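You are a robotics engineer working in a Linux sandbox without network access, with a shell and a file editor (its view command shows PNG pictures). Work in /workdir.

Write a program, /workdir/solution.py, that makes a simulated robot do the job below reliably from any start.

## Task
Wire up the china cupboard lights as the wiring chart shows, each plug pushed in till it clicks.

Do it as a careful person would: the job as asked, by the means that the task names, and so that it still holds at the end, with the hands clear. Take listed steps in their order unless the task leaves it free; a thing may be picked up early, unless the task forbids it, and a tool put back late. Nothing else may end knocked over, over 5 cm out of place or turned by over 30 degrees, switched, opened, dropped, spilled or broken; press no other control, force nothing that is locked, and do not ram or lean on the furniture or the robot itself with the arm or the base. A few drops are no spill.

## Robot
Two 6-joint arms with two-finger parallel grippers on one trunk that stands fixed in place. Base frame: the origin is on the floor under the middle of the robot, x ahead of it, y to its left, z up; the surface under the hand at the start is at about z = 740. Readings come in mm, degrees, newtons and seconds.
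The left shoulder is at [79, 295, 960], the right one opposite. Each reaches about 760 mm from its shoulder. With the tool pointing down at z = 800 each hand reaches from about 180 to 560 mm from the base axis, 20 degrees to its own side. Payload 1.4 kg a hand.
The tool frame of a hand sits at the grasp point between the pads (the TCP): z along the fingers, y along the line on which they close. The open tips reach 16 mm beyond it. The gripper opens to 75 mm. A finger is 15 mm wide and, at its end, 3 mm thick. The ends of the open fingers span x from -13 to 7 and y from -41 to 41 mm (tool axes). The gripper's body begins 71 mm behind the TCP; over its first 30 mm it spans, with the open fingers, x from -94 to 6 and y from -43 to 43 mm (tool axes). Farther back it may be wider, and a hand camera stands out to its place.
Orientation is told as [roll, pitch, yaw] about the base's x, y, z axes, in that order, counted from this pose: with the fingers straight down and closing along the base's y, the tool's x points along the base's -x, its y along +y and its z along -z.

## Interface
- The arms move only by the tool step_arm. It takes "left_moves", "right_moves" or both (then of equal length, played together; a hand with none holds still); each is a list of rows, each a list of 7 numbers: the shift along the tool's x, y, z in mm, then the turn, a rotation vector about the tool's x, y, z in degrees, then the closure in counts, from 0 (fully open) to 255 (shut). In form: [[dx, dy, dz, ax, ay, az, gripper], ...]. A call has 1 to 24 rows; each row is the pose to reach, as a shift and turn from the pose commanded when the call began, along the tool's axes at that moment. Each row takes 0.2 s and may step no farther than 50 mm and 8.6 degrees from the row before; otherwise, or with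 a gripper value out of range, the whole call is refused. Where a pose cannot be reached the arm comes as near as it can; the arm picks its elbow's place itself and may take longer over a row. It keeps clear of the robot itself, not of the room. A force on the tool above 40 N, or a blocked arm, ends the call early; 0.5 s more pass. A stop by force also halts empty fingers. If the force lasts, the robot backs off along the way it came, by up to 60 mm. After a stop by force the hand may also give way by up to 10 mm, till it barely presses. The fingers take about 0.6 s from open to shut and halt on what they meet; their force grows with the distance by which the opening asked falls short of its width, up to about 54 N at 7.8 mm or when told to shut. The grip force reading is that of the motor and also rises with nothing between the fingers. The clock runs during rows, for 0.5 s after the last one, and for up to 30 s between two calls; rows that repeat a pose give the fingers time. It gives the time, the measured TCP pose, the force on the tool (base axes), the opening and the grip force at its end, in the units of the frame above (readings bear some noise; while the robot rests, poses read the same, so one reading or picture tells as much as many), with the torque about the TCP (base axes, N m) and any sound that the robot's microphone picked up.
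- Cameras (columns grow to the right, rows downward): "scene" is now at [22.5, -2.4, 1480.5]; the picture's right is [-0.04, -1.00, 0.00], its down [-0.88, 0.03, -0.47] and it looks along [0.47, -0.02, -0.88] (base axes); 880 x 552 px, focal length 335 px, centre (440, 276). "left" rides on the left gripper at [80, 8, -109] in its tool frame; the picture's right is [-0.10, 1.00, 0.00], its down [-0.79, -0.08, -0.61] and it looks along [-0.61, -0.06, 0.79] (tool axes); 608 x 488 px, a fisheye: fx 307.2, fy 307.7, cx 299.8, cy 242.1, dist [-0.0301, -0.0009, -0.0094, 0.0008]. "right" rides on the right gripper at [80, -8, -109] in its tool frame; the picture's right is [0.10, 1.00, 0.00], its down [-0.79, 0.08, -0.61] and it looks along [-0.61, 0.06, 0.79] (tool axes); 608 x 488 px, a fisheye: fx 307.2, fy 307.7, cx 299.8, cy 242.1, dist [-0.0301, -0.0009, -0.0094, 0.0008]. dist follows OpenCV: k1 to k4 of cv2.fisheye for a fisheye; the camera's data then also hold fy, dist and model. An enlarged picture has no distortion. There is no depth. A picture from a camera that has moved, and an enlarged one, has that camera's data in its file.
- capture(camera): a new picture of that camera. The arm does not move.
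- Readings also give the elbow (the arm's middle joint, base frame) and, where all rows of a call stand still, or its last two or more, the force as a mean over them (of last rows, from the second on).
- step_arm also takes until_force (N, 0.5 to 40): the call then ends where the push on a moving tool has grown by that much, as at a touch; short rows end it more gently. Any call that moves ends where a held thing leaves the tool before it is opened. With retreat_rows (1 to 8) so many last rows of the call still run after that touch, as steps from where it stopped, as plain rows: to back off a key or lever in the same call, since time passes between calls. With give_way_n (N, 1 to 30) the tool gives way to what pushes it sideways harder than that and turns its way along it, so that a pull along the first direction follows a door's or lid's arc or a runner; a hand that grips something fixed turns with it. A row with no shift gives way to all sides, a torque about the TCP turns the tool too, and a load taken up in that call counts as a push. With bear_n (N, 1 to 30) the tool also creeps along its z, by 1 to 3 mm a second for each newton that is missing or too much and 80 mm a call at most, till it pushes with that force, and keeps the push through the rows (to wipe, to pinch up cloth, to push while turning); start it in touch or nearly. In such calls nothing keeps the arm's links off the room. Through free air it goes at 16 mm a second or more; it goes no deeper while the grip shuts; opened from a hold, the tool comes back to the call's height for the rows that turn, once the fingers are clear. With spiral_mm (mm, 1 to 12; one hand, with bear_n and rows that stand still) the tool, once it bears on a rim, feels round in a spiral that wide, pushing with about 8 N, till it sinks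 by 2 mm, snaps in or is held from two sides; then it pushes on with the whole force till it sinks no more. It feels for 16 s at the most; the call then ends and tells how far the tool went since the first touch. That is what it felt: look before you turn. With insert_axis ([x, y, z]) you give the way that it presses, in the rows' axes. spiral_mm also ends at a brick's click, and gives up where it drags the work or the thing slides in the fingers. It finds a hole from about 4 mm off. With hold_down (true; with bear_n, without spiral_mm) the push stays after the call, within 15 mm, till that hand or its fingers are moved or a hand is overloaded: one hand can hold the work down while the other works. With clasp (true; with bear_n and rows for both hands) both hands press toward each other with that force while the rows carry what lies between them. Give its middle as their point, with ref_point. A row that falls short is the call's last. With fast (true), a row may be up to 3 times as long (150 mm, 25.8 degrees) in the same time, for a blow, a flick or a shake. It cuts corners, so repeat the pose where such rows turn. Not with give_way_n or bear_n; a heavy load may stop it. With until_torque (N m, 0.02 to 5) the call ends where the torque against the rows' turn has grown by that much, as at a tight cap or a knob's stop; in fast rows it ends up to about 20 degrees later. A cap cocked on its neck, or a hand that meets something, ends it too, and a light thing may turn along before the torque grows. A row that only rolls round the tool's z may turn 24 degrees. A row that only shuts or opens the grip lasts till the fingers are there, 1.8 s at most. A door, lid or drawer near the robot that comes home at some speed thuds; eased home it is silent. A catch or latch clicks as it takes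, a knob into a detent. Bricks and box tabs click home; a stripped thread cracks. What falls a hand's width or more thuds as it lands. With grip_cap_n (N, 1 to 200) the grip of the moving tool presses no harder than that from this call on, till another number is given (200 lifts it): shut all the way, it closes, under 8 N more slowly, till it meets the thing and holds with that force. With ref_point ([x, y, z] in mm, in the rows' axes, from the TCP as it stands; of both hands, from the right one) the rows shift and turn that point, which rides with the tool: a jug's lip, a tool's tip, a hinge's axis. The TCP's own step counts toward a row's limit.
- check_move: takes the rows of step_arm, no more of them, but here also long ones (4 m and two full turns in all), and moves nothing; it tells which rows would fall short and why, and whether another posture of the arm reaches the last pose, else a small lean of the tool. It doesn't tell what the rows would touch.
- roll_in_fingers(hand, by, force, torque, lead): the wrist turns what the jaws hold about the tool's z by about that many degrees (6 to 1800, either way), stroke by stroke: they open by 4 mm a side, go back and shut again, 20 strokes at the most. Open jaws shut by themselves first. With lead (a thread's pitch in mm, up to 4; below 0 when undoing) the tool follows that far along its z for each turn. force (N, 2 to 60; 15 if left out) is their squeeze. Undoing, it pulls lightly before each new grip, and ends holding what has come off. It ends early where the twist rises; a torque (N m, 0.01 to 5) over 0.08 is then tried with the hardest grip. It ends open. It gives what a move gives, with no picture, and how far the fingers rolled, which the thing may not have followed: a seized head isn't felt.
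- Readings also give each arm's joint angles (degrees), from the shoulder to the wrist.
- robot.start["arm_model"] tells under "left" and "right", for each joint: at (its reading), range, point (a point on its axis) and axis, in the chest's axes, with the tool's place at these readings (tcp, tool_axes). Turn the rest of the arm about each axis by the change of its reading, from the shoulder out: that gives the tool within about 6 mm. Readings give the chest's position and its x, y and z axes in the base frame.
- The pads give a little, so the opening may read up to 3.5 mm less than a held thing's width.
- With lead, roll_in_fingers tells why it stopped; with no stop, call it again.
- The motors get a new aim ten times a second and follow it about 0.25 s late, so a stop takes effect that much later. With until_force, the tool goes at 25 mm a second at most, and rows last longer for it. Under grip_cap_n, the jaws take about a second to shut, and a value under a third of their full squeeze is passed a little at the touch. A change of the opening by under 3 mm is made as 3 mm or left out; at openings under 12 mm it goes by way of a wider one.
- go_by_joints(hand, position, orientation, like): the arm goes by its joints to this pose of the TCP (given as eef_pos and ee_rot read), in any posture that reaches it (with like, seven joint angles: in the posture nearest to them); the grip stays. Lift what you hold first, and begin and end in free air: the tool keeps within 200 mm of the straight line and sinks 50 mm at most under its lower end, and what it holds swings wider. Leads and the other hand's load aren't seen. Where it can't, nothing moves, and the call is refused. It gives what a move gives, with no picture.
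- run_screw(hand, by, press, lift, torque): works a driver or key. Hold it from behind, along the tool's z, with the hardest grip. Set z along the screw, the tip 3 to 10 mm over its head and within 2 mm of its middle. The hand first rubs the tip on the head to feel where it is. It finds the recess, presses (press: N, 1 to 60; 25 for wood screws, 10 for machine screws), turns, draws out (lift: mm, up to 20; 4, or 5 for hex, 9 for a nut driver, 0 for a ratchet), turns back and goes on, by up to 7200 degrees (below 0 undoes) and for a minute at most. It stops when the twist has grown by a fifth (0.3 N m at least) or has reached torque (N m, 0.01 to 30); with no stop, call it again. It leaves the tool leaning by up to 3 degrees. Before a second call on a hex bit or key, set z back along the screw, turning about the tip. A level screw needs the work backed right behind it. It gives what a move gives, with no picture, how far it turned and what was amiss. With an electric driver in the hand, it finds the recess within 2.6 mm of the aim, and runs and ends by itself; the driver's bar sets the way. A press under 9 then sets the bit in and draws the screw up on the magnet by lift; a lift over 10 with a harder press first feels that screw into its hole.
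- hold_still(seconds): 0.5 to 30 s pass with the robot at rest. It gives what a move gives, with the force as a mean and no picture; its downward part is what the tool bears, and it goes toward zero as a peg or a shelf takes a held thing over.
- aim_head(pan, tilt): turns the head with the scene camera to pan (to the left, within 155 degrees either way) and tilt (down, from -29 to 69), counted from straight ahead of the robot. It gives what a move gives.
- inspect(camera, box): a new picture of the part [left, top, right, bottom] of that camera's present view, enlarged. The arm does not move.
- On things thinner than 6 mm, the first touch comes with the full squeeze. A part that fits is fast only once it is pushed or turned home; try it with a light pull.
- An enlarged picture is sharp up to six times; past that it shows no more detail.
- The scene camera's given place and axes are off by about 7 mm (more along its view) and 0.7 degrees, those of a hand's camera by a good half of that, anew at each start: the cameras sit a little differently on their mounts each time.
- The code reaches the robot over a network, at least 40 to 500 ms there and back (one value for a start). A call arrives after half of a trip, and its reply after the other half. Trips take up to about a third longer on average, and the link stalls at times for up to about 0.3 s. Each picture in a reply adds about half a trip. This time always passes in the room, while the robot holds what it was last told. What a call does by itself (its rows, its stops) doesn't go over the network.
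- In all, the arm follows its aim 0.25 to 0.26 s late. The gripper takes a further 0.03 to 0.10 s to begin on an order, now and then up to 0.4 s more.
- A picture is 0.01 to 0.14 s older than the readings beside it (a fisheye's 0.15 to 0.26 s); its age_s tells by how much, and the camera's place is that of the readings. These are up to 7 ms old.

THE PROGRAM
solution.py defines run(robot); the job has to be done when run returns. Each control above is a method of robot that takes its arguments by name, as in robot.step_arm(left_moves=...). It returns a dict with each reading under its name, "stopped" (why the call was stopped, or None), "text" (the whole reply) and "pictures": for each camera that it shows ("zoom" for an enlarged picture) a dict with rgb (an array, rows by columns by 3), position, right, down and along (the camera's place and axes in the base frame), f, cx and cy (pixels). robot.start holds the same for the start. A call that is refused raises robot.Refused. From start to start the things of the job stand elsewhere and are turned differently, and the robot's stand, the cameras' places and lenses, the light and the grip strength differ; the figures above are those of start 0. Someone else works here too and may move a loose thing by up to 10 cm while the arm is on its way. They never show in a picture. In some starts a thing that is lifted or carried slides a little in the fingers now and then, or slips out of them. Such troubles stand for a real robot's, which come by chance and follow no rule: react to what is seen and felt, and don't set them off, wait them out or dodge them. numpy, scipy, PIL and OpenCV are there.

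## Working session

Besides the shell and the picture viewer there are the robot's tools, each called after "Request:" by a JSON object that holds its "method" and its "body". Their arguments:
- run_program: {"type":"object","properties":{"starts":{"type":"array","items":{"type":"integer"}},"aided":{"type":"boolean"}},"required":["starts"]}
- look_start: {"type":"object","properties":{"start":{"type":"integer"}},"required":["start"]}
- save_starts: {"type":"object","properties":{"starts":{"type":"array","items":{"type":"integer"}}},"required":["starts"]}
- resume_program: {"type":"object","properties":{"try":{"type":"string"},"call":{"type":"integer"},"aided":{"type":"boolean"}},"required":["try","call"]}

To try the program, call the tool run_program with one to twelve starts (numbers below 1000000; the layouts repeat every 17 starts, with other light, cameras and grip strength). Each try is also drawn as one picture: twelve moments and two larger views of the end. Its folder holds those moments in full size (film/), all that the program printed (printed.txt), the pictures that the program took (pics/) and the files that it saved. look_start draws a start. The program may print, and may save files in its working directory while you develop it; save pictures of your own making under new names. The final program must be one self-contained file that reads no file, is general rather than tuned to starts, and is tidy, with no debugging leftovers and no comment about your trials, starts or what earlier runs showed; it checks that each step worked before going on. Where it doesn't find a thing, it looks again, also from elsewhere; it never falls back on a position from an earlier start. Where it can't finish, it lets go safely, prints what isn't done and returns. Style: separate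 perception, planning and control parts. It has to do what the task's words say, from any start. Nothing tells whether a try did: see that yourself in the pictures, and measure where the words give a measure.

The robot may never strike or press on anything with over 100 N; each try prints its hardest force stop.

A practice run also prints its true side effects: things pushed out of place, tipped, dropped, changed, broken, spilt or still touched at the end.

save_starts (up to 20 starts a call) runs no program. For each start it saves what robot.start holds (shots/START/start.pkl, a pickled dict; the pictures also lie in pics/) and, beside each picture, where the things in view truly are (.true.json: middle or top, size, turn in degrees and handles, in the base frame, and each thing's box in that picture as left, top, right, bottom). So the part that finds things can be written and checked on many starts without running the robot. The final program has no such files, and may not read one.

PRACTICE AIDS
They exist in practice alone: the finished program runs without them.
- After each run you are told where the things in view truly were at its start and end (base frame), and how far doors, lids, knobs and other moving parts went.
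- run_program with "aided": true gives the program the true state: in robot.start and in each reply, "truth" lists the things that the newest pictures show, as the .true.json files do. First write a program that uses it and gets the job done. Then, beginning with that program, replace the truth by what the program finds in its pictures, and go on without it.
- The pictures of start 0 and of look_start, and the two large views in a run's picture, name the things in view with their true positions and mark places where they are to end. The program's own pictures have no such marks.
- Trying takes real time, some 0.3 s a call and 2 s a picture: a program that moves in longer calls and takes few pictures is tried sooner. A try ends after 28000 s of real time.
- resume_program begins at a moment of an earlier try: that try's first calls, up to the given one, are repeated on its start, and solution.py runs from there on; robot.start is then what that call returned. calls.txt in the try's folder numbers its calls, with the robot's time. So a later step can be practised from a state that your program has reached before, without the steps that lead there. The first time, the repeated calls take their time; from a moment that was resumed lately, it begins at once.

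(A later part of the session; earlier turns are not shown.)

View /workdir/runs/023_start15/film.png

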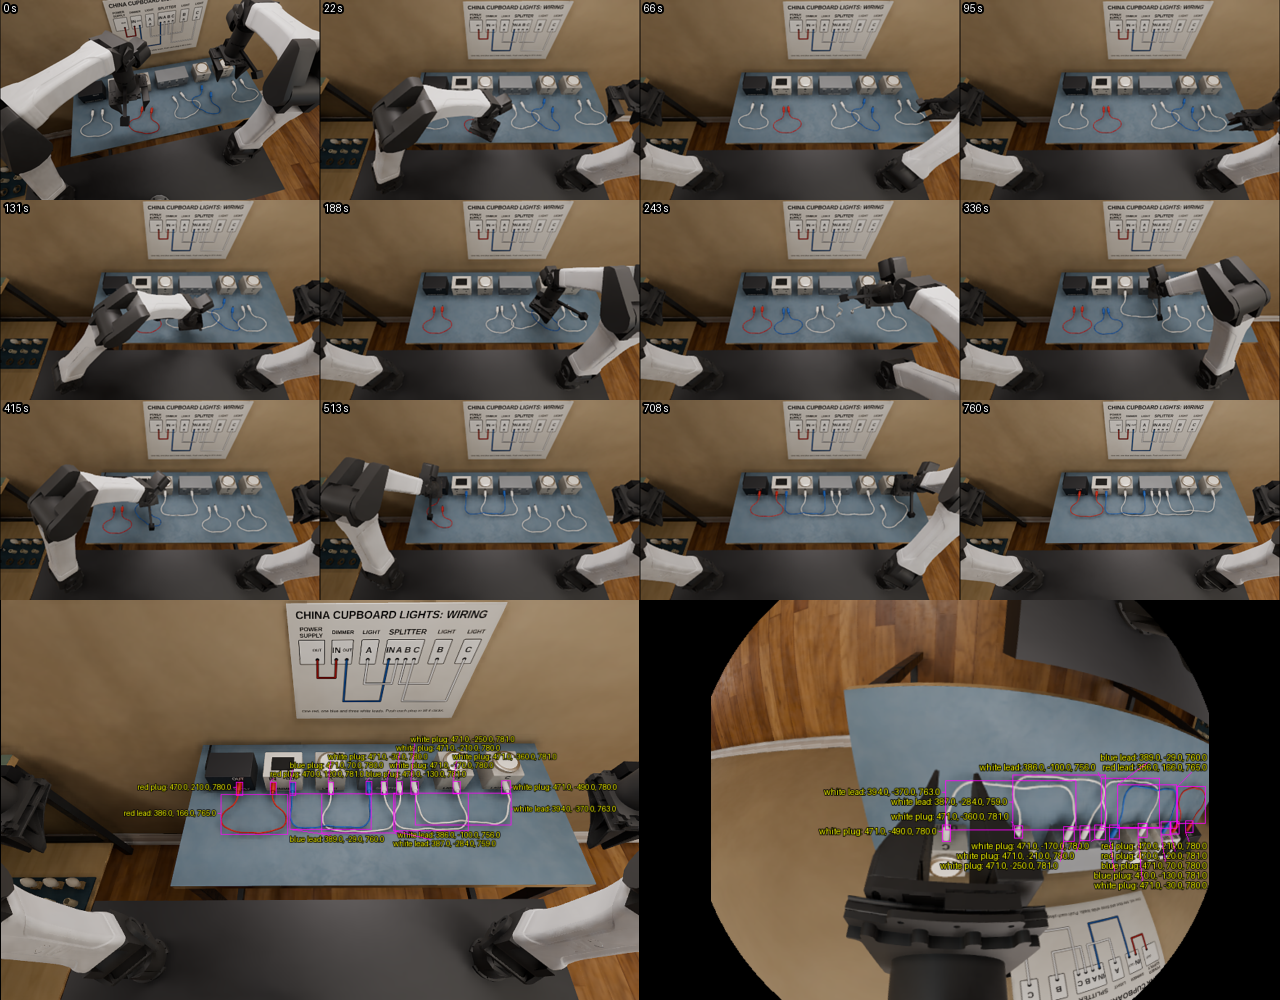

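```bash
cd /workdir && ls && wc -l parts/* && cat build.sh && cat parts/a_head.py parts/b_geom.py
```

```text
__pycache__
build.sh
dev.py
exp
kin.py
lib.py
mont.py
old
parts
pics
runs
shots
solution.py
start0
t_ba.py
t_ba2.py
t_fit.py
t_font.py
t_hand.py
t_m.py
t_row.py
t_tab.py
t_trace.py
tmp
view.py
   59 parts/a_head.py
  106 parts/b_geom.py
  173 parts/c_row.py
  159 parts/d_table.py
   49 parts/d_trace.py
  138 parts/e_hand.py
   95 parts/g_survey.py
  109 parts/h_kin.py
   86 parts/i_plan.py
  156 parts/j_layout.py
   89 parts/k_next.py
   45 parts/l_head.py
  136 parts/m_arm.py
  260 parts/n_skill.py
   48 parts/z_job.py
 1708 total
#!/bin/bash
# usage: build.sh [experiment main | rec]
cd /workdir
if [ "$1" = rec ]; then cat parts/[a-z]_*.py exp/rec.py > solution.py
elif [ -n "$1" ]; then cat parts/[a-y]_*.py "$@" exp/rec.py > solution.py; else cat parts/[a-z]_*.py > solution.py; fi; python -m py_compile solution.py && wc -l solution.py
"""Wire up the china cupboard lights: five leads, ten plugs, each pushed home.

Lengths are in mm, angles in degrees, forces in N.  Most work is done in the row frame: its origin
is on the table under the middle of the splitter's front, x points into the units, y left, z up.
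"""
import itertools
from collections import namedtuple
from dataclasses import dataclass, field
from functools import cached_property, lru_cache

import cv2
import numpy as np
from PIL import Image, ImageDraw, ImageFont
from scipy import ndimage
from scipy.spatial.distance import cdist
from scipy.spatial.transform import Rotation

# ======================================================================================
# The parts and the wiring chart
# ======================================================================================

Unit = namedtuple("Unit", "middle width ink name sockets")
UNITS = {
    "supply": Unit(425.0, 120.0, +1, "POWER SUPPLY", {"OUT": -25.0}),
    "dimmer": Unit(285.0, 100.0, -1, "DIMMER", {"IN": 25.0, "OUT": -25.0}),
    "light A": Unit(160.0, 80.0, -1, "LIGHT", {"A": 0.0}),
    "splitter": Unit(0.0, 170.0, +1, "SPLITTER", {"IN": 60.0, "A": 20.0, "B": -20.0, "C": -60.0}),
    "light B": Unit(-170.0, 80.0, -1, "LIGHT", {"B": 0.0}),
    "light C": Unit(-300.0, 80.0, -1, "LIGHT", {"C": 0.0}),
}
UNIT_HEIGHT, LAMP_HEIGHT, UNIT_DEPTH, FRONT_X = 70.0, 82.0, 75.0, 0.45
SOCKET_Z, SOCKET_RADIUS, SOCKET_RIM_RADIUS = 40.0, 3.3, 3.9

# Lettering on the fronts: width, height, and its middle's shift to the left and height over the table.
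LETTERING = {
    "POWER SUPPLY": (92.0, 8.9, -0.4, 10.4), "DIMMER": (58.0, 10.7, 0.6, 10.35), "LIGHT": (42.0, 10.7, -0.6, 10.4),
    "SPLITTER": (68.0, 10.7, 0.25, 10.45), "IN": (17.4, 14.0, 0.3, 59.5), "OUT": (31.0, 10.9, -0.25, 59.6),
    "A": (13.5, 14.0, 0.2, 59.3), "B": (12.5, 14.0, -0.05, 59.6), "C": (13.0, 14.2, 0.05, 59.55),
}
SOCKETS = {(unit, label): np.array([0.0, u.middle + offset, SOCKET_Z])
           for unit, u in UNITS.items() for label, offset in u.sockets.items()}

PLUG_RADIUS, PLUG_LENGTH, PLUG_CHAMFER = 6.45, 26.0, 0.6
PIN_RADIUS, PIN_LENGTH = 2.7, 9.5
SLEEVE_RADII, SLEEVE_LENGTH = (4.0, 2.9), 10.0
CORD_RADIUS, CORD_LENGTH = 2.0, 354.0
COLOURS = ("red", "blue", "white")
PLUG_NOSE, PLUG_TAIL = PLUG_LENGTH / 2 + PIN_LENGTH, PLUG_LENGTH / 2 + SLEEVE_LENGTH

# The links in the order of work, each with the place along the row where its lead is laid ready.  Where two
# links cross, the second is begun at its socket outside the first, and its other plug is carried over.
Link = namedtuple("Link", "colour sockets place")
WIRING = (
    Link("white", (("light A", "A"), ("splitter", "A")), 85),
    Link("blue", (("dimmer", "OUT"), ("splitter", "IN")), 245),
    Link("red", (("supply", "OUT"), ("dimmer", "IN")), 395),
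    Link("white", (("splitter", "B"), ("light B", "B")), -95),
    Link("white", (("light C", "C"), ("splitter", "C")), -275),
)

# ======================================================================================
# Geometry
# ======================================================================================

X, Y, Z = np.eye(3)
FINGERS_DOWN = np.diag([-1.0, 1.0, -1.0])


def unit(v):
    return v / (np.linalg.norm(v, axis=-1, keepdims=True) + 1e-12)


def turn(vector):
    """Rotation matrix of a rotation vector in degrees."""
    return Rotation.from_rotvec(vector, degrees=True).as_matrix()


def turn_vector(matrix):
    return Rotation.from_matrix(matrix).as_rotvec(degrees=True)


def tool_rotation(roll, pitch, yaw):
    return Rotation.from_euler("xyz", [roll, pitch, yaw], degrees=True).as_matrix() @ FINGERS_DOWN


def heading(yaw):
    return np.array([np.cos(np.radians(yaw)), np.sin(np.radians(yaw)), 0.0])


def yaw_of(direction):
    return float(np.degrees(np.arctan2(direction[1], direction[0])))


def wrap(angle):
    return (angle + 180.0) % 360.0 - 180.0


class Pose:
    """A rigid transform: the place p and the axes R of one frame in another."""

    def __init__(self, p, R):
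        self.p, self.R = np.array(p, float), np.array(R, float)

    def __call__(self, points):
        return np.asarray(points, float) @ self.R.T + self.p

    def __matmul__(self, other):
        return Pose(self(other.p), self.R @ other.R)

    def inverse(self):
        return Pose(-self.R.T @ self.p, self.R.T)

    def shifted(self, shift):
        return Pose(self.p + shift, self.R)

    def turned(self, vector, pivot):
        R = turn(vector)
        return Pose(pivot + R @ (self.p - pivot), R @ self.R)


class Picture:
    """An image with its lens; points and rays are in the camera's own axes."""

    def __init__(self, data):
        self.rgb = np.asarray(data["rgb"], np.float32)
        u, _, v = np.linalg.svd(np.array([data["right"], data["down"], data["along"]], float).T)
        self.stated_pose = Pose(data["position"], u @ v)
        self.focal = np.array([data["f"], data.get("fy", data["f"])], float)
        self.centre = np.array([data["cx"], data["cy"]], float) - 0.5
        self.size = np.array(self.rgb.shape[1::-1])
        self.fisheye = np.array(data["dist"], float) if data.get("model") == "fisheye" else None

    def _stretch(self, angle):
        return np.polyval([*self.fisheye[::-1], 1.0], angle ** 2)

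    def pixels(self, points):
        points = np.asarray(points, float)
        if self.fisheye is None:
            flat = points[..., :2] / np.maximum(points[..., 2:], 1e-3)
        else:
            angle = np.arctan2(np.linalg.norm(points[..., :2], axis=-1), points[..., 2])
            flat = unit(points[..., :2]) * (angle * self._stretch(np.minimum(angle, 1.3)))[..., None]
        return flat * self.focal + self.centre

    def rays(self, pixels):
        flat = (np.asarray(pixels, float) - self.centre) / self.focal
        if self.fisheye is None:
            return unit(np.concatenate([flat, np.ones_like(flat[..., :1])], -1))
        angle = radius = np.linalg.norm(flat, axis=-1, keepdims=True)
        for _ in range(6):
            angle = radius / self._stretch(angle)
        return np.concatenate([unit(flat) * np.sin(angle), np.cos(angle)], -1)

    def shows(self, pixels, margin=2.0):
        inside = np.all((pixels >= margin) & (pixels <= self.size - 1 - margin), axis=-1)
        if self.fisheye is not None:
            inside &= np.linalg.norm((pixels - self.centre) / self.focal, axis=-1) < 1.0
        return inside

    def sample(self, pixels, image=None):
        """Values at an array of pixel places shaped rows x columns x 2."""
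        pixels = np.clip(pixels, -1e4, 1e4).astype(np.float32)
        return cv2.remap(self.rgb if image is None else image, pixels[..., 0], pixels[..., 1],
                         cv2.INTER_LINEAR, borderMode=cv2.BORDER_REPLICATE)
```

```bash
cd /workdir && cat parts/m_arm.py parts/n_skill.py
```

```text
# ======================================================================================
# Control: one arm and its camera
# ======================================================================================

HAND_ZOOM = 100
PARK = np.array([230.0, 490.0, 980.0])  # beside the table and out of the head camera's view, in the base frame
FULL_OPENING = 75.0
JOINT_MARGINS = np.array([5.0, 5, 25, 6, 8, 6])


def closure(opening):
    return int(np.clip(round(255 * (1 - opening / FULL_OPENING)), 0, 255))


def between(a, b, share):
    return Pose(a.p + share * (b.p - a.p), turn(share * turn_vector(b.R @ a.R.T)) @ a.R)


class Arm:
    """Moves a hand to true poses in the row frame, by keeping track of how far its readings are off."""

    def __init__(self, robot, side):
        self.robot, self.side, self.sign = robot, side, 1 if side == "left" else -1
        start = robot.start
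        chest = Pose(start["chest position"], np.array(start["chest axes"]).T)
        self.kinematics = Kinematics(start["arm_model"][side], chest)
        self.calibration, self.snapped = None, False
        self._read(start)
        self.commanded, self.closure = self.reading, closure(self.opening)
        self.lens = Picture(start["pictures"][side])
        self.mount = self.reading.inverse() @ self.lens.stated_pose

    def _read(self, reply):
        self.stopped = reply.get("stopped")
        self.reading = Pose(reply[self.side + "_eef_pos"], tool_rotation(*reply[self.side + "_ee_rot"]))
        self.force = np.array(reply[self.side + "_contact_force"], float)
        self.opening = reply[self.side + "_gripper_width"]
        self.snapped = self.snapped or any(word in str(reply.get("heard")) for word in ("snap", "click"))
        self.angles = np.array(reply[self.side + "_joint angles"], float)[self.kinematics.moving]

    def set_row(self, row):
        self.calibration = Calibration(self.kinematics, row)

    @property
    def pose(self):
        """Where the tool truly is."""
        return self.calibration.true_pose(self.reading, self.angles)

    @property
    def camera(self):
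        return self.pose @ self.mount

    def in_base(self, direction):
        return self.calibration.frame(self.calibration.state).R.T @ direction

    def posture(self, pose):
        """The joint angles for a true pose; None if it is out of reach."""
        return self.kinematics.solve(self.calibration.in_base(pose), margin=JOINT_MARGINS)

    def reaches(self, pose):
        return self.posture(pose) is not None

    def as_read(self, pose):
        angles = self.kinematics.solve(self.calibration.in_base(pose), margin=0.0)
        return self.calibration.as_read(pose, self.angles if angles is None else angles - self.calibration.state[:6])

    def glide(self, targets, step, rest=0):
        """Move the command through these poses along straight lines, by at most step mm a row; False if stopped."""
        poses = [self.commanded]
        for target in targets:
            origin = poses[-1]
            count = int(np.ceil(max(np.linalg.norm(target.p - origin.p) / step, 1e-3,
                                    np.linalg.norm(turn_vector(target.R @ origin.R.T)) / 7.5)))
            poses += [between(origin, target, k / count) for k in range(1, count + 1)]
        poses = poses[1:] + poses[-1:] * rest
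        for first in range(0, len(poses), 24):
            batch = poses[first:first + 24]
            steps = [self.commanded.inverse() @ pose for pose in batch]
            rows = [[*step.p.tolist(), *turn_vector(step.R).tolist(), self.closure] for step in steps]
            self._read(self.robot.step_arm(**{self.side + "_moves": rows}))
            self.commanded = self.reading if self.stopped else batch[-1]
            if self.stopped:
                print("  STOP", self.stopped)
                return False
        return True

    def move(self, *targets, step=25.0, rest=0):
        """Go through true poses in free air; False if the hand was stopped or fell short."""
        if np.linalg.norm(targets[-1].p - self.pose.p) > 100:
            self.calibration.play = np.zeros(6)
        arrived = self.glide([self.as_read(target) for target in targets], step, rest)
        lag = pose_error(self.commanded, self.reading)
        if np.linalg.norm(lag[:3]) > 14 or np.linalg.norm(lag[3:]) > 5:
            print("  LAG", lag, self.force)
            self.commanded, arrived = self.reading, False
        return arrived

    def nudge(self, target, step=3.0):
        """Change the command by what the tool still lacks of a near pose, which leaves the joints' lag out of it."""
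        lacking = pose_error(self.calibration.as_read(target, self.angles), self.reading)
        self.glide([Pose(self.commanded.p + lacking[:3], turn(lacking[3:]) @ self.commanded.R)], step, rest=1)

    def lean(self, anchor, point, forces):
        """From the command that just holds the tool still, push along the row's x with each force in turn."""
        return self.glide([self.kinematics.leaning(anchor, force * self.in_base(X), point, self.angles)
                           for force in forces], 45.0)

    def park(self):
        self.glide([Pose(PARK * [1, self.sign, 1], FINGERS_DOWN)], 45.0)

    def grip(self, opening, rest=4):
        self.closure = closure(opening)
        self.glide([], 1.0, rest)

    def photograph(self, spot=None, size=HAND_ZOOM):
        """The camera's whole view, or an enlarged part of it round a spot given in tool axes."""
        if spot is None:
            return Picture(self.robot.capture(camera=self.side)["pictures"][self.side])
        middle = np.clip(self.lens.pixels(self.mount.inverse()(spot)), size / 2, self.lens.size - size / 2)
        corner = np.round(middle - size / 2).astype(int)
        reply = self.robot.inspect(camera=self.side, box=[*corner.tolist(), *(corner + size).tolist()])
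        return Picture(reply["pictures"]["zoom"])

    def mask(self, picture):
        return hand_mask(picture, self.mount, self.opening + 1.5)

    def locate(self, pictures, taken, doubt=12):
        """Correct the tool's pose by the row's landmarks in these pictures; False if they are not seen."""
        found = locate_camera(pictures, self.camera, self.pose.p, [doubt] * 3 + [4] * 3, (28 + doubt, 23 + doubt),
                              [self.mask(picture) for picture in pictures], taken)
        if found:
            self.surprise = np.r_[pose_error(found[0] @ self.mount.inverse(), self.pose)[:3], np.sqrt(np.trace(found[1][:3, :3]))]
            self.calibration.learn(self.reading, self.angles, found[0] @ self.mount.inverse(), found[1])
        return found is not None


# ======================================================================================
# Control: taking, carrying and plugging in
# ======================================================================================

CARRY_HEIGHTS = (85.0, 115.0)
CARRY_X = -75.0
HELD_WIDTHS, CORD_WIDTHS = (10.0, 12.8), (0.9, 4.0)
GOOD_HOLD = np.array([[6.0, -2, -13.3, -6, -3.5], [17.0, 2, -2.0, 8, 3.5]])
LEAST_SUPPORT = 0.6


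class Setback(Exception):
    """A step did not work; the job goes on from a fresh look."""


class Hand:
    """What one arm does with plugs."""

    def __init__(self, arm, filled):
        self.arm, self.filled, self.calibrated = arm, filled, False
        self.colour, self.state = None, USUAL_HOLD

    def calibrate(self):
        """Find the camera's true place on the tool, with the open fingertips in front of the plain table."""
        arm, pictures = self.arm, []
        arm.closure = 0
        for y in (260, 200, 140, 80, 20):
            above = Pose([-190, arm.calibration.row.inverse()(arm.sign * y * Y)[1], 110], tool_rotation(0, -15, 0))
            arm.move(above, step=45)
            pictures.append(arm.photograph(10 * Z, 260))
            finds = [find_fingertips(pictures[:count], arm.mount, arm.opening) for count in (len(pictures) - 1, 9) if count]
            if len(pictures) > 2 and all(finds) and np.linalg.norm(finds[0].p - finds[1].p) < 1:
                break
        print(arm.side, "mount", arm.mount.p, *[f and f.p for f in finds], len(pictures))
        arm.mount = finds[-1] or arm.mount
        self.calibrated = arm.locate([arm.photograph()], self.filled, 25) and finds[-1] is not None

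    def travel(self, target, step):
        """Rise, cross at the lowest height that clears everything, and come down to a pose."""
        arm, start = self.arm, self.arm.pose
        for height in CARRY_HEIGHTS:
            ends = [Pose([min(pose.p[0], CARRY_X), pose.p[1], max(pose.p[2], height)], pose.R) for pose in (start, target)]
            if all(clearance(between(*ends, share), 30, self.filled) > 12 for share in np.linspace(0, 1, 15)):
                break
        if not (arm.move(*ends, step=step) or arm.move(ends[1], step=step)) or not arm.move(target, step=12, rest=1):
            raise Setback("the hand did not get there")

    def find_plug(self, expected):
        """Look for a loose plug with the hand's camera, near where it is expected."""
        arm = self.arm
        picture = arm.photograph()
        reach = 16 if arm.locate([picture], self.filled) else 28
        middle = np.round(expected.middle[:2]).astype(int)
        view = TopView([picture], arm.camera, middle - 80, middle + 80, [arm.mask(picture)])
        near = [plug for plug in view.plugs(expected.colour) if abs(wrap(plug.yaw - expected.yaw)) < 20
                and np.linalg.norm(plug.middle - expected.middle) < reach]
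        if not near:
            raise Setback(f"the {expected.colour} plug is not where it was")
        plug = max(near, key=lambda plug: plug.score)
        print("  see", (plug.middle - expected.middle)[:2], round(plug.score, 2), reach == 16 and arm.surprise)
        return plug, view

    def touch_down(self, pose):
        """Sink to a pose that has the fingertips on the table, barely pressing."""
        arm = self.arm
        if not arm.move(pose.shifted(10 * Z), step=10):
            raise Setback("something is in the way of the fingers")
        arm.nudge(pose.shifted(-0.5 * Z), step=4)
        if arm.pose.p[2] > pose.p[2] + 0.7:
            arm.nudge(pose.shifted(-0.5 * Z))
        print("  down", arm.pose.p - pose.p, arm.force)

    def sight_plug(self, picture=None):
        """The state of the plug between the fingers; None if it is not clearly seen."""
        arm = self.arm
        picture = picture or arm.photograph(LEVEL.inverse()(USUAL_HOLD[:3]))
        fit = PlugOutline(picture, LEVEL @ arm.mount, self.colour).fit(USUAL_HOLD)
        print("  state", fit.state, round(fit.support, 2), arm.opening)
        return fit.state if fit.support > LEAST_SUPPORT else None

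    def take(self, plug, grip):
        """Close the fingers on a loose plug; one that sits badly in them is taken again where it is seen to lie."""
        arm = self.arm
        if not self.calibrated:
            self.calibrate()
        arm.closure = closure(34)
        self.travel(grasp_pose(plug.middle, plug.yaw, grip).shifted(HOVER * Z), step=45)
        plug, view = self.find_plug(plug)
        opening, clutter = choose_opening(view, plug, grip)
        print("  opening", opening, "clutter", round(clutter, 2))
        for attempt in range(3):
            arm.grip(opening, rest=0 if attempt == 0 else 3)
            self.touch_down(grasp_pose(plug.middle, plug.yaw, grip))
            arm.grip(0, rest=5)
            self.colour, self.state = plug.colour, USUAL_HOLD
            if not HELD_WIDTHS[0] < arm.opening < HELD_WIDTHS[1]:
                raise Setback(f"the fingers closed to {arm.opening} mm, which is not one plug")
            state = self.sight_plug() if grip.pitch < -20 and abs(grip.swing) < 90 else None
            if state is None:
                return
            self.state = state
            if np.all(state > GOOD_HOLD[0]) and np.all(state < GOOD_HOLD[1]):
                return
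            tip = arm.pose @ tip_in_tool(state)
            plug = Plug(plug.colour, tip(-PLUG_NOSE * X), yaw_of(tip.R[:, 0]))
            grip = Grip(np.clip(WORK_PITCH - np.degrees(np.arcsin(tip.R[2, 0])), -44, -22), 0, 0)

    def check_grip(self):
        if self.arm.opening < HELD_WIDTHS[0] - 2:
            raise Setback("the plug has slipped out")

    def sight_tip(self, socket):
        """Measure the held plug and the row; gives the pose of the pin's tip, from the socket."""
        arm = self.arm
        self.check_grip()
        pictures = [arm.photograph(), arm.photograph(LEVEL.inverse()(USUAL_HOLD[:3]))]
        if not arm.locate(pictures, self.filled):
            raise Setback("the labels round the socket are not seen")
        state = self.sight_plug(pictures[1])
        if state is None:
            raise Setback("the plug is not seen between the fingers")
        self.state = state
        tip = (arm.pose @ tip_in_tool(state)).shifted(-SOCKETS[socket])
        print("  tip", tip.p, np.degrees(tip.R[1:, 0]), arm.surprise)
        return tip

    def line_up(self, socket, roll):
        """Bring the pin's tip to just in front of the socket, straight."""
        tip = self.sight_tip(socket)
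        for _ in range(6):
            if clearance(plugging_pose(socket, self.state, -PIN_LENGTH, roll), 12, self.filled) < 0.5:
                raise Setback("the plug sits badly in the fingers")
            aside = np.linalg.norm(tip.p[1:])
            if tip.p[0] > -7 and aside < 1.2 and np.degrees(np.linalg.norm(tip.R[1:, 0])) < 2:
                break
            self.arm.nudge(plugging_pose(socket, self.state, 3.5 + np.clip(aside - 2.5, 0, 6), roll))
            tip = self.sight_tip(socket)
        return tip

    def has_entered(self, socket):
        """Whether the line of sight to the pin's tip runs into the socket."""
        tip = self.sight_tip(socket).p
        ray = unit(tip + SOCKETS[socket] - self.arm.camera.p)
        nearest = tip - ray * np.clip(tip[1:] @ ray[1:] / (ray[1:] @ ray[1:]), -2, 2)
        return np.linalg.norm(nearest[1:]) < 1.3 and nearest[0] > -3

    def plug_in(self, socket):
        arm = self.arm
        roll = choose_roll(arm, socket, self.state, self.filled)
        if roll is None:
            raise Setback("the plug sits badly in the fingers")
        self.travel(plugging_pose(socket, self.state, 18, roll), step=20)
        for _ in range(3):
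            tip = self.line_up(socket, roll)
            pin, arm.snapped = tip_in_tool(self.state).p, False
            anchor = arm.commanded.shifted(arm.in_base((1.5 - tip.p[0]) * X - 0.6 * tip.p * [0, 1, 1]))
            arm.glide([anchor], 2.0)
            force, most = 5, min(MOST_PUSH, arm.kinematics.most_push(arm.angles, X, pin))
            arm.lean(anchor, pin, [1, 2, 3, 4, 5, 5])
            entered = arm.snapped or self.has_entered(socket)
            trail = []
            while entered and not arm.snapped and not arm.stopped and force < most + 2:
                step = 2 if force > 8 else 4
                arm.lean(anchor, pin, force + step * np.array([0.33, 0.67, 1, 1]))
                force += step
                trail.append("%d:%.0f/%.1f" % (force, -arm.force[0], arm.pose(pin)[0] - 0.27 * force))
            print("  PUSH", socket, arm.side, "roll", roll, "most", round(most), "force", force, arm.snapped, *trail)
            rest = anchor.shifted(arm.in_base((PIN_LENGTH - 1.5) * X)) if arm.snapped else anchor
            if not arm.stopped:
                arm.lean(rest, pin, np.linspace(force - 2, 0, 7))
            if arm.snapped:
                try: self.sight_tip(socket)
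                except Setback as e: print("  after:", e)
                return
            self.draw_out(anchor, pin)
        raise Setback("the plug did not click in")

    def draw_out(self, anchor, pin):
        """Pull straight back, harder step by step, until the pin is out of the socket."""
        arm = self.arm
        back = anchor.shifted(arm.in_base(-12 * X))
        arm.glide([back], 4.0)
        for force in range(2, 16, 2):
            if arm.pose(pin)[0] < -4:
                break
            arm.lean(back, pin, [-force])
        arm.glide([back], 10.0, rest=1)

    def feel_table(self, pose):
        """Sink toward a pose until the fingertips stop on the table."""
        arm = self.arm
        if not arm.move(pose.shifted(9 * Z), step=12):
            raise Setback("something is in the way of the fingers")
        for _ in range(5):
            height = arm.pose.p[2]
            if not arm.glide([arm.commanded.shifted(-4 * Z)], 4.0) or height - arm.pose.p[2] < 1.6:
                break
        print("  felt", arm.pose.p - pose.p, arm.force)

    def lift(self, lift):
        """Take a lead by the middle of its cord, carry it hanging and lay it down."""
        arm, grasp = self.arm, lift.rising[0]
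        if not self.calibrated:
            self.calibrate()
        arm.closure = closure(CORD_OPENING + 12)
        self.travel(grasp.shifted(HOVER * Z), step=45)
        picture = arm.photograph()
        located = arm.locate([picture], self.filled)
        corner = np.round(grasp.p[:2]).astype(int)
        view = TopView([picture], arm.camera, corner - 180, corner + 180, [arm.mask(picture)])
        shift = match_cord(view, lift.lead, grasp.p, 16)
        print("  cord", shift, located and arm.surprise)
        if shift is None:
            raise Setback(f"the {lift.lead.colour} lead is not where it was")
        arm.closure = closure(CORD_OPENING)
        self.feel_table(grasp.shifted(shift))
        arm.grip(0, rest=5)
        widths = [arm.opening]
        if not CORD_WIDTHS[0] < arm.opening < CORD_WIDTHS[1]:
            raise Setback(f"the fingers closed to {arm.opening} mm, which is not one cord")
        for path, step in ((lift.rising[1:], 10), (lift.crossing, 22), (lift.laying, 10)):
            arm.move(*path, step=step, rest=3)
            widths.append(arm.opening)
            if arm.opening < 0.2:
                raise Setback("the cord has slipped out")
        print("  widths", widths)

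    def lay_down(self, spot, grip):
        pose = grasp_pose(spot.middle, spot.yaw, grip._replace(swing=180 * round(grip.swing / 180)))
        self.travel(pose.shifted(45 * Z), step=20)
        self.check_grip()
        self.arm.locate([self.arm.photograph()], self.filled)
        self.touch_down(pose)

    def let_go(self):
        """Open a little, rise clear and park."""
        arm = self.arm
        if arm.closure > closure(20):
            arm.grip(21)
        self.colour, pose = None, arm.pose
        up = unit(np.cross(X, pose.R[:, 1])) if pose.p[2] > 30 and pose.R[1, 1] > 0.5 else Z
        clear = pose.shifted(28 * up - 6 * X)
        arm.move(clear, step=10)
        arm.move(Pose([min(clear.p[0] - 10, -50), clear.p[1], max(clear.p[2], 130)], pose.R), step=20)
        arm.park()

    def give_up(self):
        """After a setback: put what is held on the table, straight below, and leave."""
        arm = self.arm
        if self.colour and arm.opening > 3 and arm.pose.p[2] > TIP_DROP + 8:
            pose = arm.pose
            below = Pose([min(pose.p[0], CARRY_X - 20), pose.p[1], TIP_DROP], tool_rotation(0, WORK_PITCH, yaw_of(-pose.R[:, 0])))
            arm.move(Pose([*below.p[:2], pose.p[2]], pose.R), Pose([*below.p[:2], pose.p[2]], below.R), step=10)
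            try:
                self.touch_down(below)
            except Setback:
                pass
        self.let_go()
```

```bash
cd /workdir && cat parts/z_job.py parts/k_next.py parts/l_head.py
```

```text
# ======================================================================================
# Control: the job
# ======================================================================================

MOST_MOVES = 40


def run(robot):
    filled, setbacks = {}, 0
    arms = [Arm(robot, side) for side in ("left", "right")]
    hands = {arm: Hand(arm, filled) for arm in arms}
    for arm in arms:
        arm.park()
    head, survey = Head(robot), None
    row = head.find_row()
    for arm in arms:
        arm.set_row(row)
    planner, layout = Planner(arms), Layout(arms)
    for _ in range(MOST_MOVES):
        survey = head.survey(filled, survey)
        print("SURVEY", *["%s%d[%s]%s" % (l.colour[0], l.cord.cost, " ".join(p.socket[0][0] + p.socket[1] if p.socket else "%d,%d,%d" % (*p.middle[:2], p.yaw) for p in l.plugs), "c" * len(l.covers)) for l in sorted(survey.leads, key=lambda l: -l.span[0]) if len(l.sockets) < 2 or l.cord.cost > 40])
        begun = any(len(lead.sockets) == 1 for lead in survey.leads)
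        move = (None if begun else layout.next_lift(survey)) or planner.next_move(survey)
        if move is None or setbacks > 5:
            break
        hand = hands[move.arm]
        try:
            if isinstance(move, Lift):
                print("LIFT %s %s%d>%d pitch %d" % (move.arm.side, move.lead.colour, np.mean(move.lead.span), move.place, np.degrees(np.arcsin(move.rising[0].R[2, 0]))))
                hand.lift(move)
            else:
                print("MOVE", move.arm.side, move.plug.colour, move.plug.middle[:2], move.grip[:2], move.socket, move.spot and (move.spot.middle[:2], move.spot.yaw))
                hand.take(move.plug, move.grip)
                if move.spot:
                    hand.lay_down(move.spot, move.grip)
                else:
                    hand.plug_in(move.socket)
                    filled[move.socket] = move.plug.colour
            hand.let_go()
        except Setback as setback:
            print("SETBACK", setback)
            setbacks += 1
            if isinstance(move, Lift):
                layout.failures.append(move)
            hand.give_up()
    print("END", len(filled), "setbacks", setbacks, "lifts", len(layout.lifts), "moves", len(planner.history))


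# ======================================================================================
# Planning: which plug goes where next
# ======================================================================================

TETHER = 275.0  # how far the tails of one lead may be taken apart
Move = namedtuple("Move", "arm plug grip socket spot")  # with a spot (a Plug), it is only laid down there


class Planner:
    def __init__(self, arms):
        self.arms, self.history, self.filled, self.pluggers = arms, [], [], {}

    def arms_for(self, socket):
        if socket not in self.pluggers:
            rolls = {arm: choose_roll(arm, socket, USUAL_HOLD, self.filled) for arm in self.arms}
            self.pluggers[socket] = {arm: abs(roll) for arm, roll in rolls.items() if roll is not None}
        return self.pluggers[socket]

    def can_grasp(self, arm, plug, grip):
        pose = grasp_pose(plug.middle, plug.yaw, grip)
        return (all(clearance(pose.shifted(rise * Z), 30, self.filled) > 3 for rise in np.linspace(0, HOVER, 8))
                and arm.reaches(pose) and arm.reaches(pose.shifted(HOVER * Z)))

    @staticmethod
    def wishes(survey):
        """Which plugs could go into which sockets next, each as (cost, lead, plug, socket)."""
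        loose = [lead for lead in survey.leads if not lead.sockets]
        for turn_number, link in enumerate(WIRING):
            empty = [socket for socket in link.sockets if socket not in survey.filled]
            if len(empty) == 1:
                for lead in survey.leads:
                    if lead.sockets == set(link.sockets) - set(empty):
                        yield -200.0, lead, next(plug for plug in lead.plugs if not plug.socket), empty[0]
            leads = [lead for lead in loose if lead.colour == link.colour]
            if len(empty) == 2 and leads:
                lead = min(leads, key=lambda lead: abs(np.mean(lead.span) - link.place))
                loose.remove(lead)
                plugs = sorted(lead.plugs, key=lambda plug: plug.middle[1])
                for plug, socket in zip(plugs, sorted(empty, key=lambda socket: SOCKETS[socket][1])):
                    yield 120.0 * turn_number + 60 * empty.index(socket), lead, plug, socket

    def next_move(self, survey):
        self.filled, self.pluggers = survey.filled, {}
        options = []
        for cost, lead, plug, socket in self.wishes(survey):
            for arm, grip in itertools.product(self.arms, PLUGGING_GRIPS + TURNING_GRIPS):
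                direct = grip in PLUGGING_GRIPS and arm in self.arms_for(socket)
                tried = sum(15 + 25 * (arm is move.arm and grip == move.grip) for move in self.history
                            if move.plug.colour == plug.colour and np.linalg.norm(move.plug.middle - plug.middle) < 20)
                options.append((cost + grip.cost + 45 * (not direct) + tried + self.arms_for(socket).get(arm, 0) / 3
                                + 40 * choose_opening(survey.view, plug, grip)[1], direct, lead, arm, plug, grip, socket))
        for _, direct, lead, arm, plug, grip, socket in sorted(options, key=lambda option: option[0]):
            if self.can_grasp(arm, plug, grip):
                spot = None if direct else self.spot(survey, lead, plug, arm, grip, socket)
                if direct or spot:
                    self.history.append(Move(arm, plug, grip, socket, spot))
                    return self.history[-1]
        return None

    def spot(self, survey, lead, plug, arm, grip, socket):
        """A clear place where this arm can lay the plug so that an arm that reaches the socket can take it."""
        view, mate = survey.view, lead.mate(plug)
        blocked = ((view.things > 0.4) | (view.table == 0)).astype(np.uint8)
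        own = np.round(np.vstack([lead.cord.path, plug.middle[:2] + 10 * heading(plug.yaw)[:2]]) - view.corner)
        for a, b in zip(own[:-1].astype(int), own[:-1].astype(int)):
            cv2.circle(blocked, (int(a[1]), int(a[0])), 5, 0, -1)
        room = ndimage.distance_transform_edt(1 - blocked)
        grip = grip._replace(swing=180 * round(grip.swing / 180))
        options = []
        for x, y, yaw in itertools.product(range(-170, -60, 15), range(-400, 481, 15), (0, 20, -20, 45, -45, 70, -70)):
            spot = Plug(plug.colour, np.array([x, y, PLUG_RADIUS]), yaw)
            span = np.linalg.norm(spot.tail - mate.tail)
            if (mate.socket and span > TETHER) or np.linalg.norm(spot.tail - SOCKETS[socket]) > 350:
                continue
            free = view.at(room, spot.middle + np.arange(-20, 21, 10)[:, None] * heading(yaw)).min()
            options.append((abs(yaw) / 2 + 2 * max(0.0, 28 - free) + 0.03 * abs(y - SOCKETS[socket][1])
                            + 0.1 * max(0.0, span - 150) + 0.1 * abs(x + 100), spot))
        known = {}
        for _, spot in sorted(options, key=lambda option: option[0]):
            key = (spot.middle[0] // 30, spot.middle[1] // 30, spot.yaw)
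            if known.get(key, True):
                known[key] = (self.can_grasp(arm, spot, grip) and
                              any(all(self.can_grasp(taker, spot, PLUGGING_GRIPS[k]) for k in (1, 2))
                                  for taker in self.arms_for(socket)))
                if known[key]:
                    return spot
        return None


# ======================================================================================
# Control: the head
# ======================================================================================

ROW_SEARCH = np.array([520.0, -70.0, 740.0])  # the middle of the space, in the base frame, in which the row is sought


class Head:
    """Looks the table over with the scene camera."""

    def __init__(self, robot):
        self.robot, self.row, self.camera = robot, Pose(ROW_SEARCH, np.eye(3)), None
        robot.aim_head(pan=0, tilt=60)
        self.lens = Picture(robot.capture(camera="scene")["pictures"]["scene"])

    def photograph(self):
        """Three enlarged strips that cover the table and the units' fronts."""
        camera = self.camera or self.row.inverse() @ self.lens.stated_pose
        margin, pictures = 0 if self.camera else 70, []
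        edges = np.linspace(SURVEY_LOW[1] - margin, SURVEY_HIGH[1] + margin, 4)
        for right, left in zip(edges, edges[1:]):
            corners = [(x, y, z) for x, z in ((SURVEY_LOW[0], 0), (margin, UNIT_HEIGHT + 10)) for y in (right - 10, left + 10)]
            pixels = self.lens.pixels(camera.inverse()(corners))
            box = np.r_[np.maximum(pixels.min(axis=0), 0), np.minimum(pixels.max(axis=0), self.lens.size)]
            pictures.append(Picture(self.robot.inspect(camera="scene", box=box.astype(int).tolist())["pictures"]["zoom"]))
        return pictures

    def look(self, filled):
        pictures = self.photograph()
        guess = self.row.inverse() @ pictures[0].stated_pose
        found = locate_camera(pictures, guess, guess.p, [60, 120, 15, 0.6, 0.6, 3], (200, 110), taken=filled)
        if found is None:
            raise Setback("the row of units is not seen")
        self.camera = found[0]
        return pictures

    def find_row(self):
        row = self.look(())[0].stated_pose @ self.camera.inverse()
        self.row = Pose([*row.p[:2], (row.p[2] + 2 * ROW_SEARCH[2]) / 3], turn(yaw_of(row.R[:, 0]) * Z))
        return self.row

    def survey(self, filled, earlier):
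        return Survey(self.look(filled), self.camera, filled, earlier)
```

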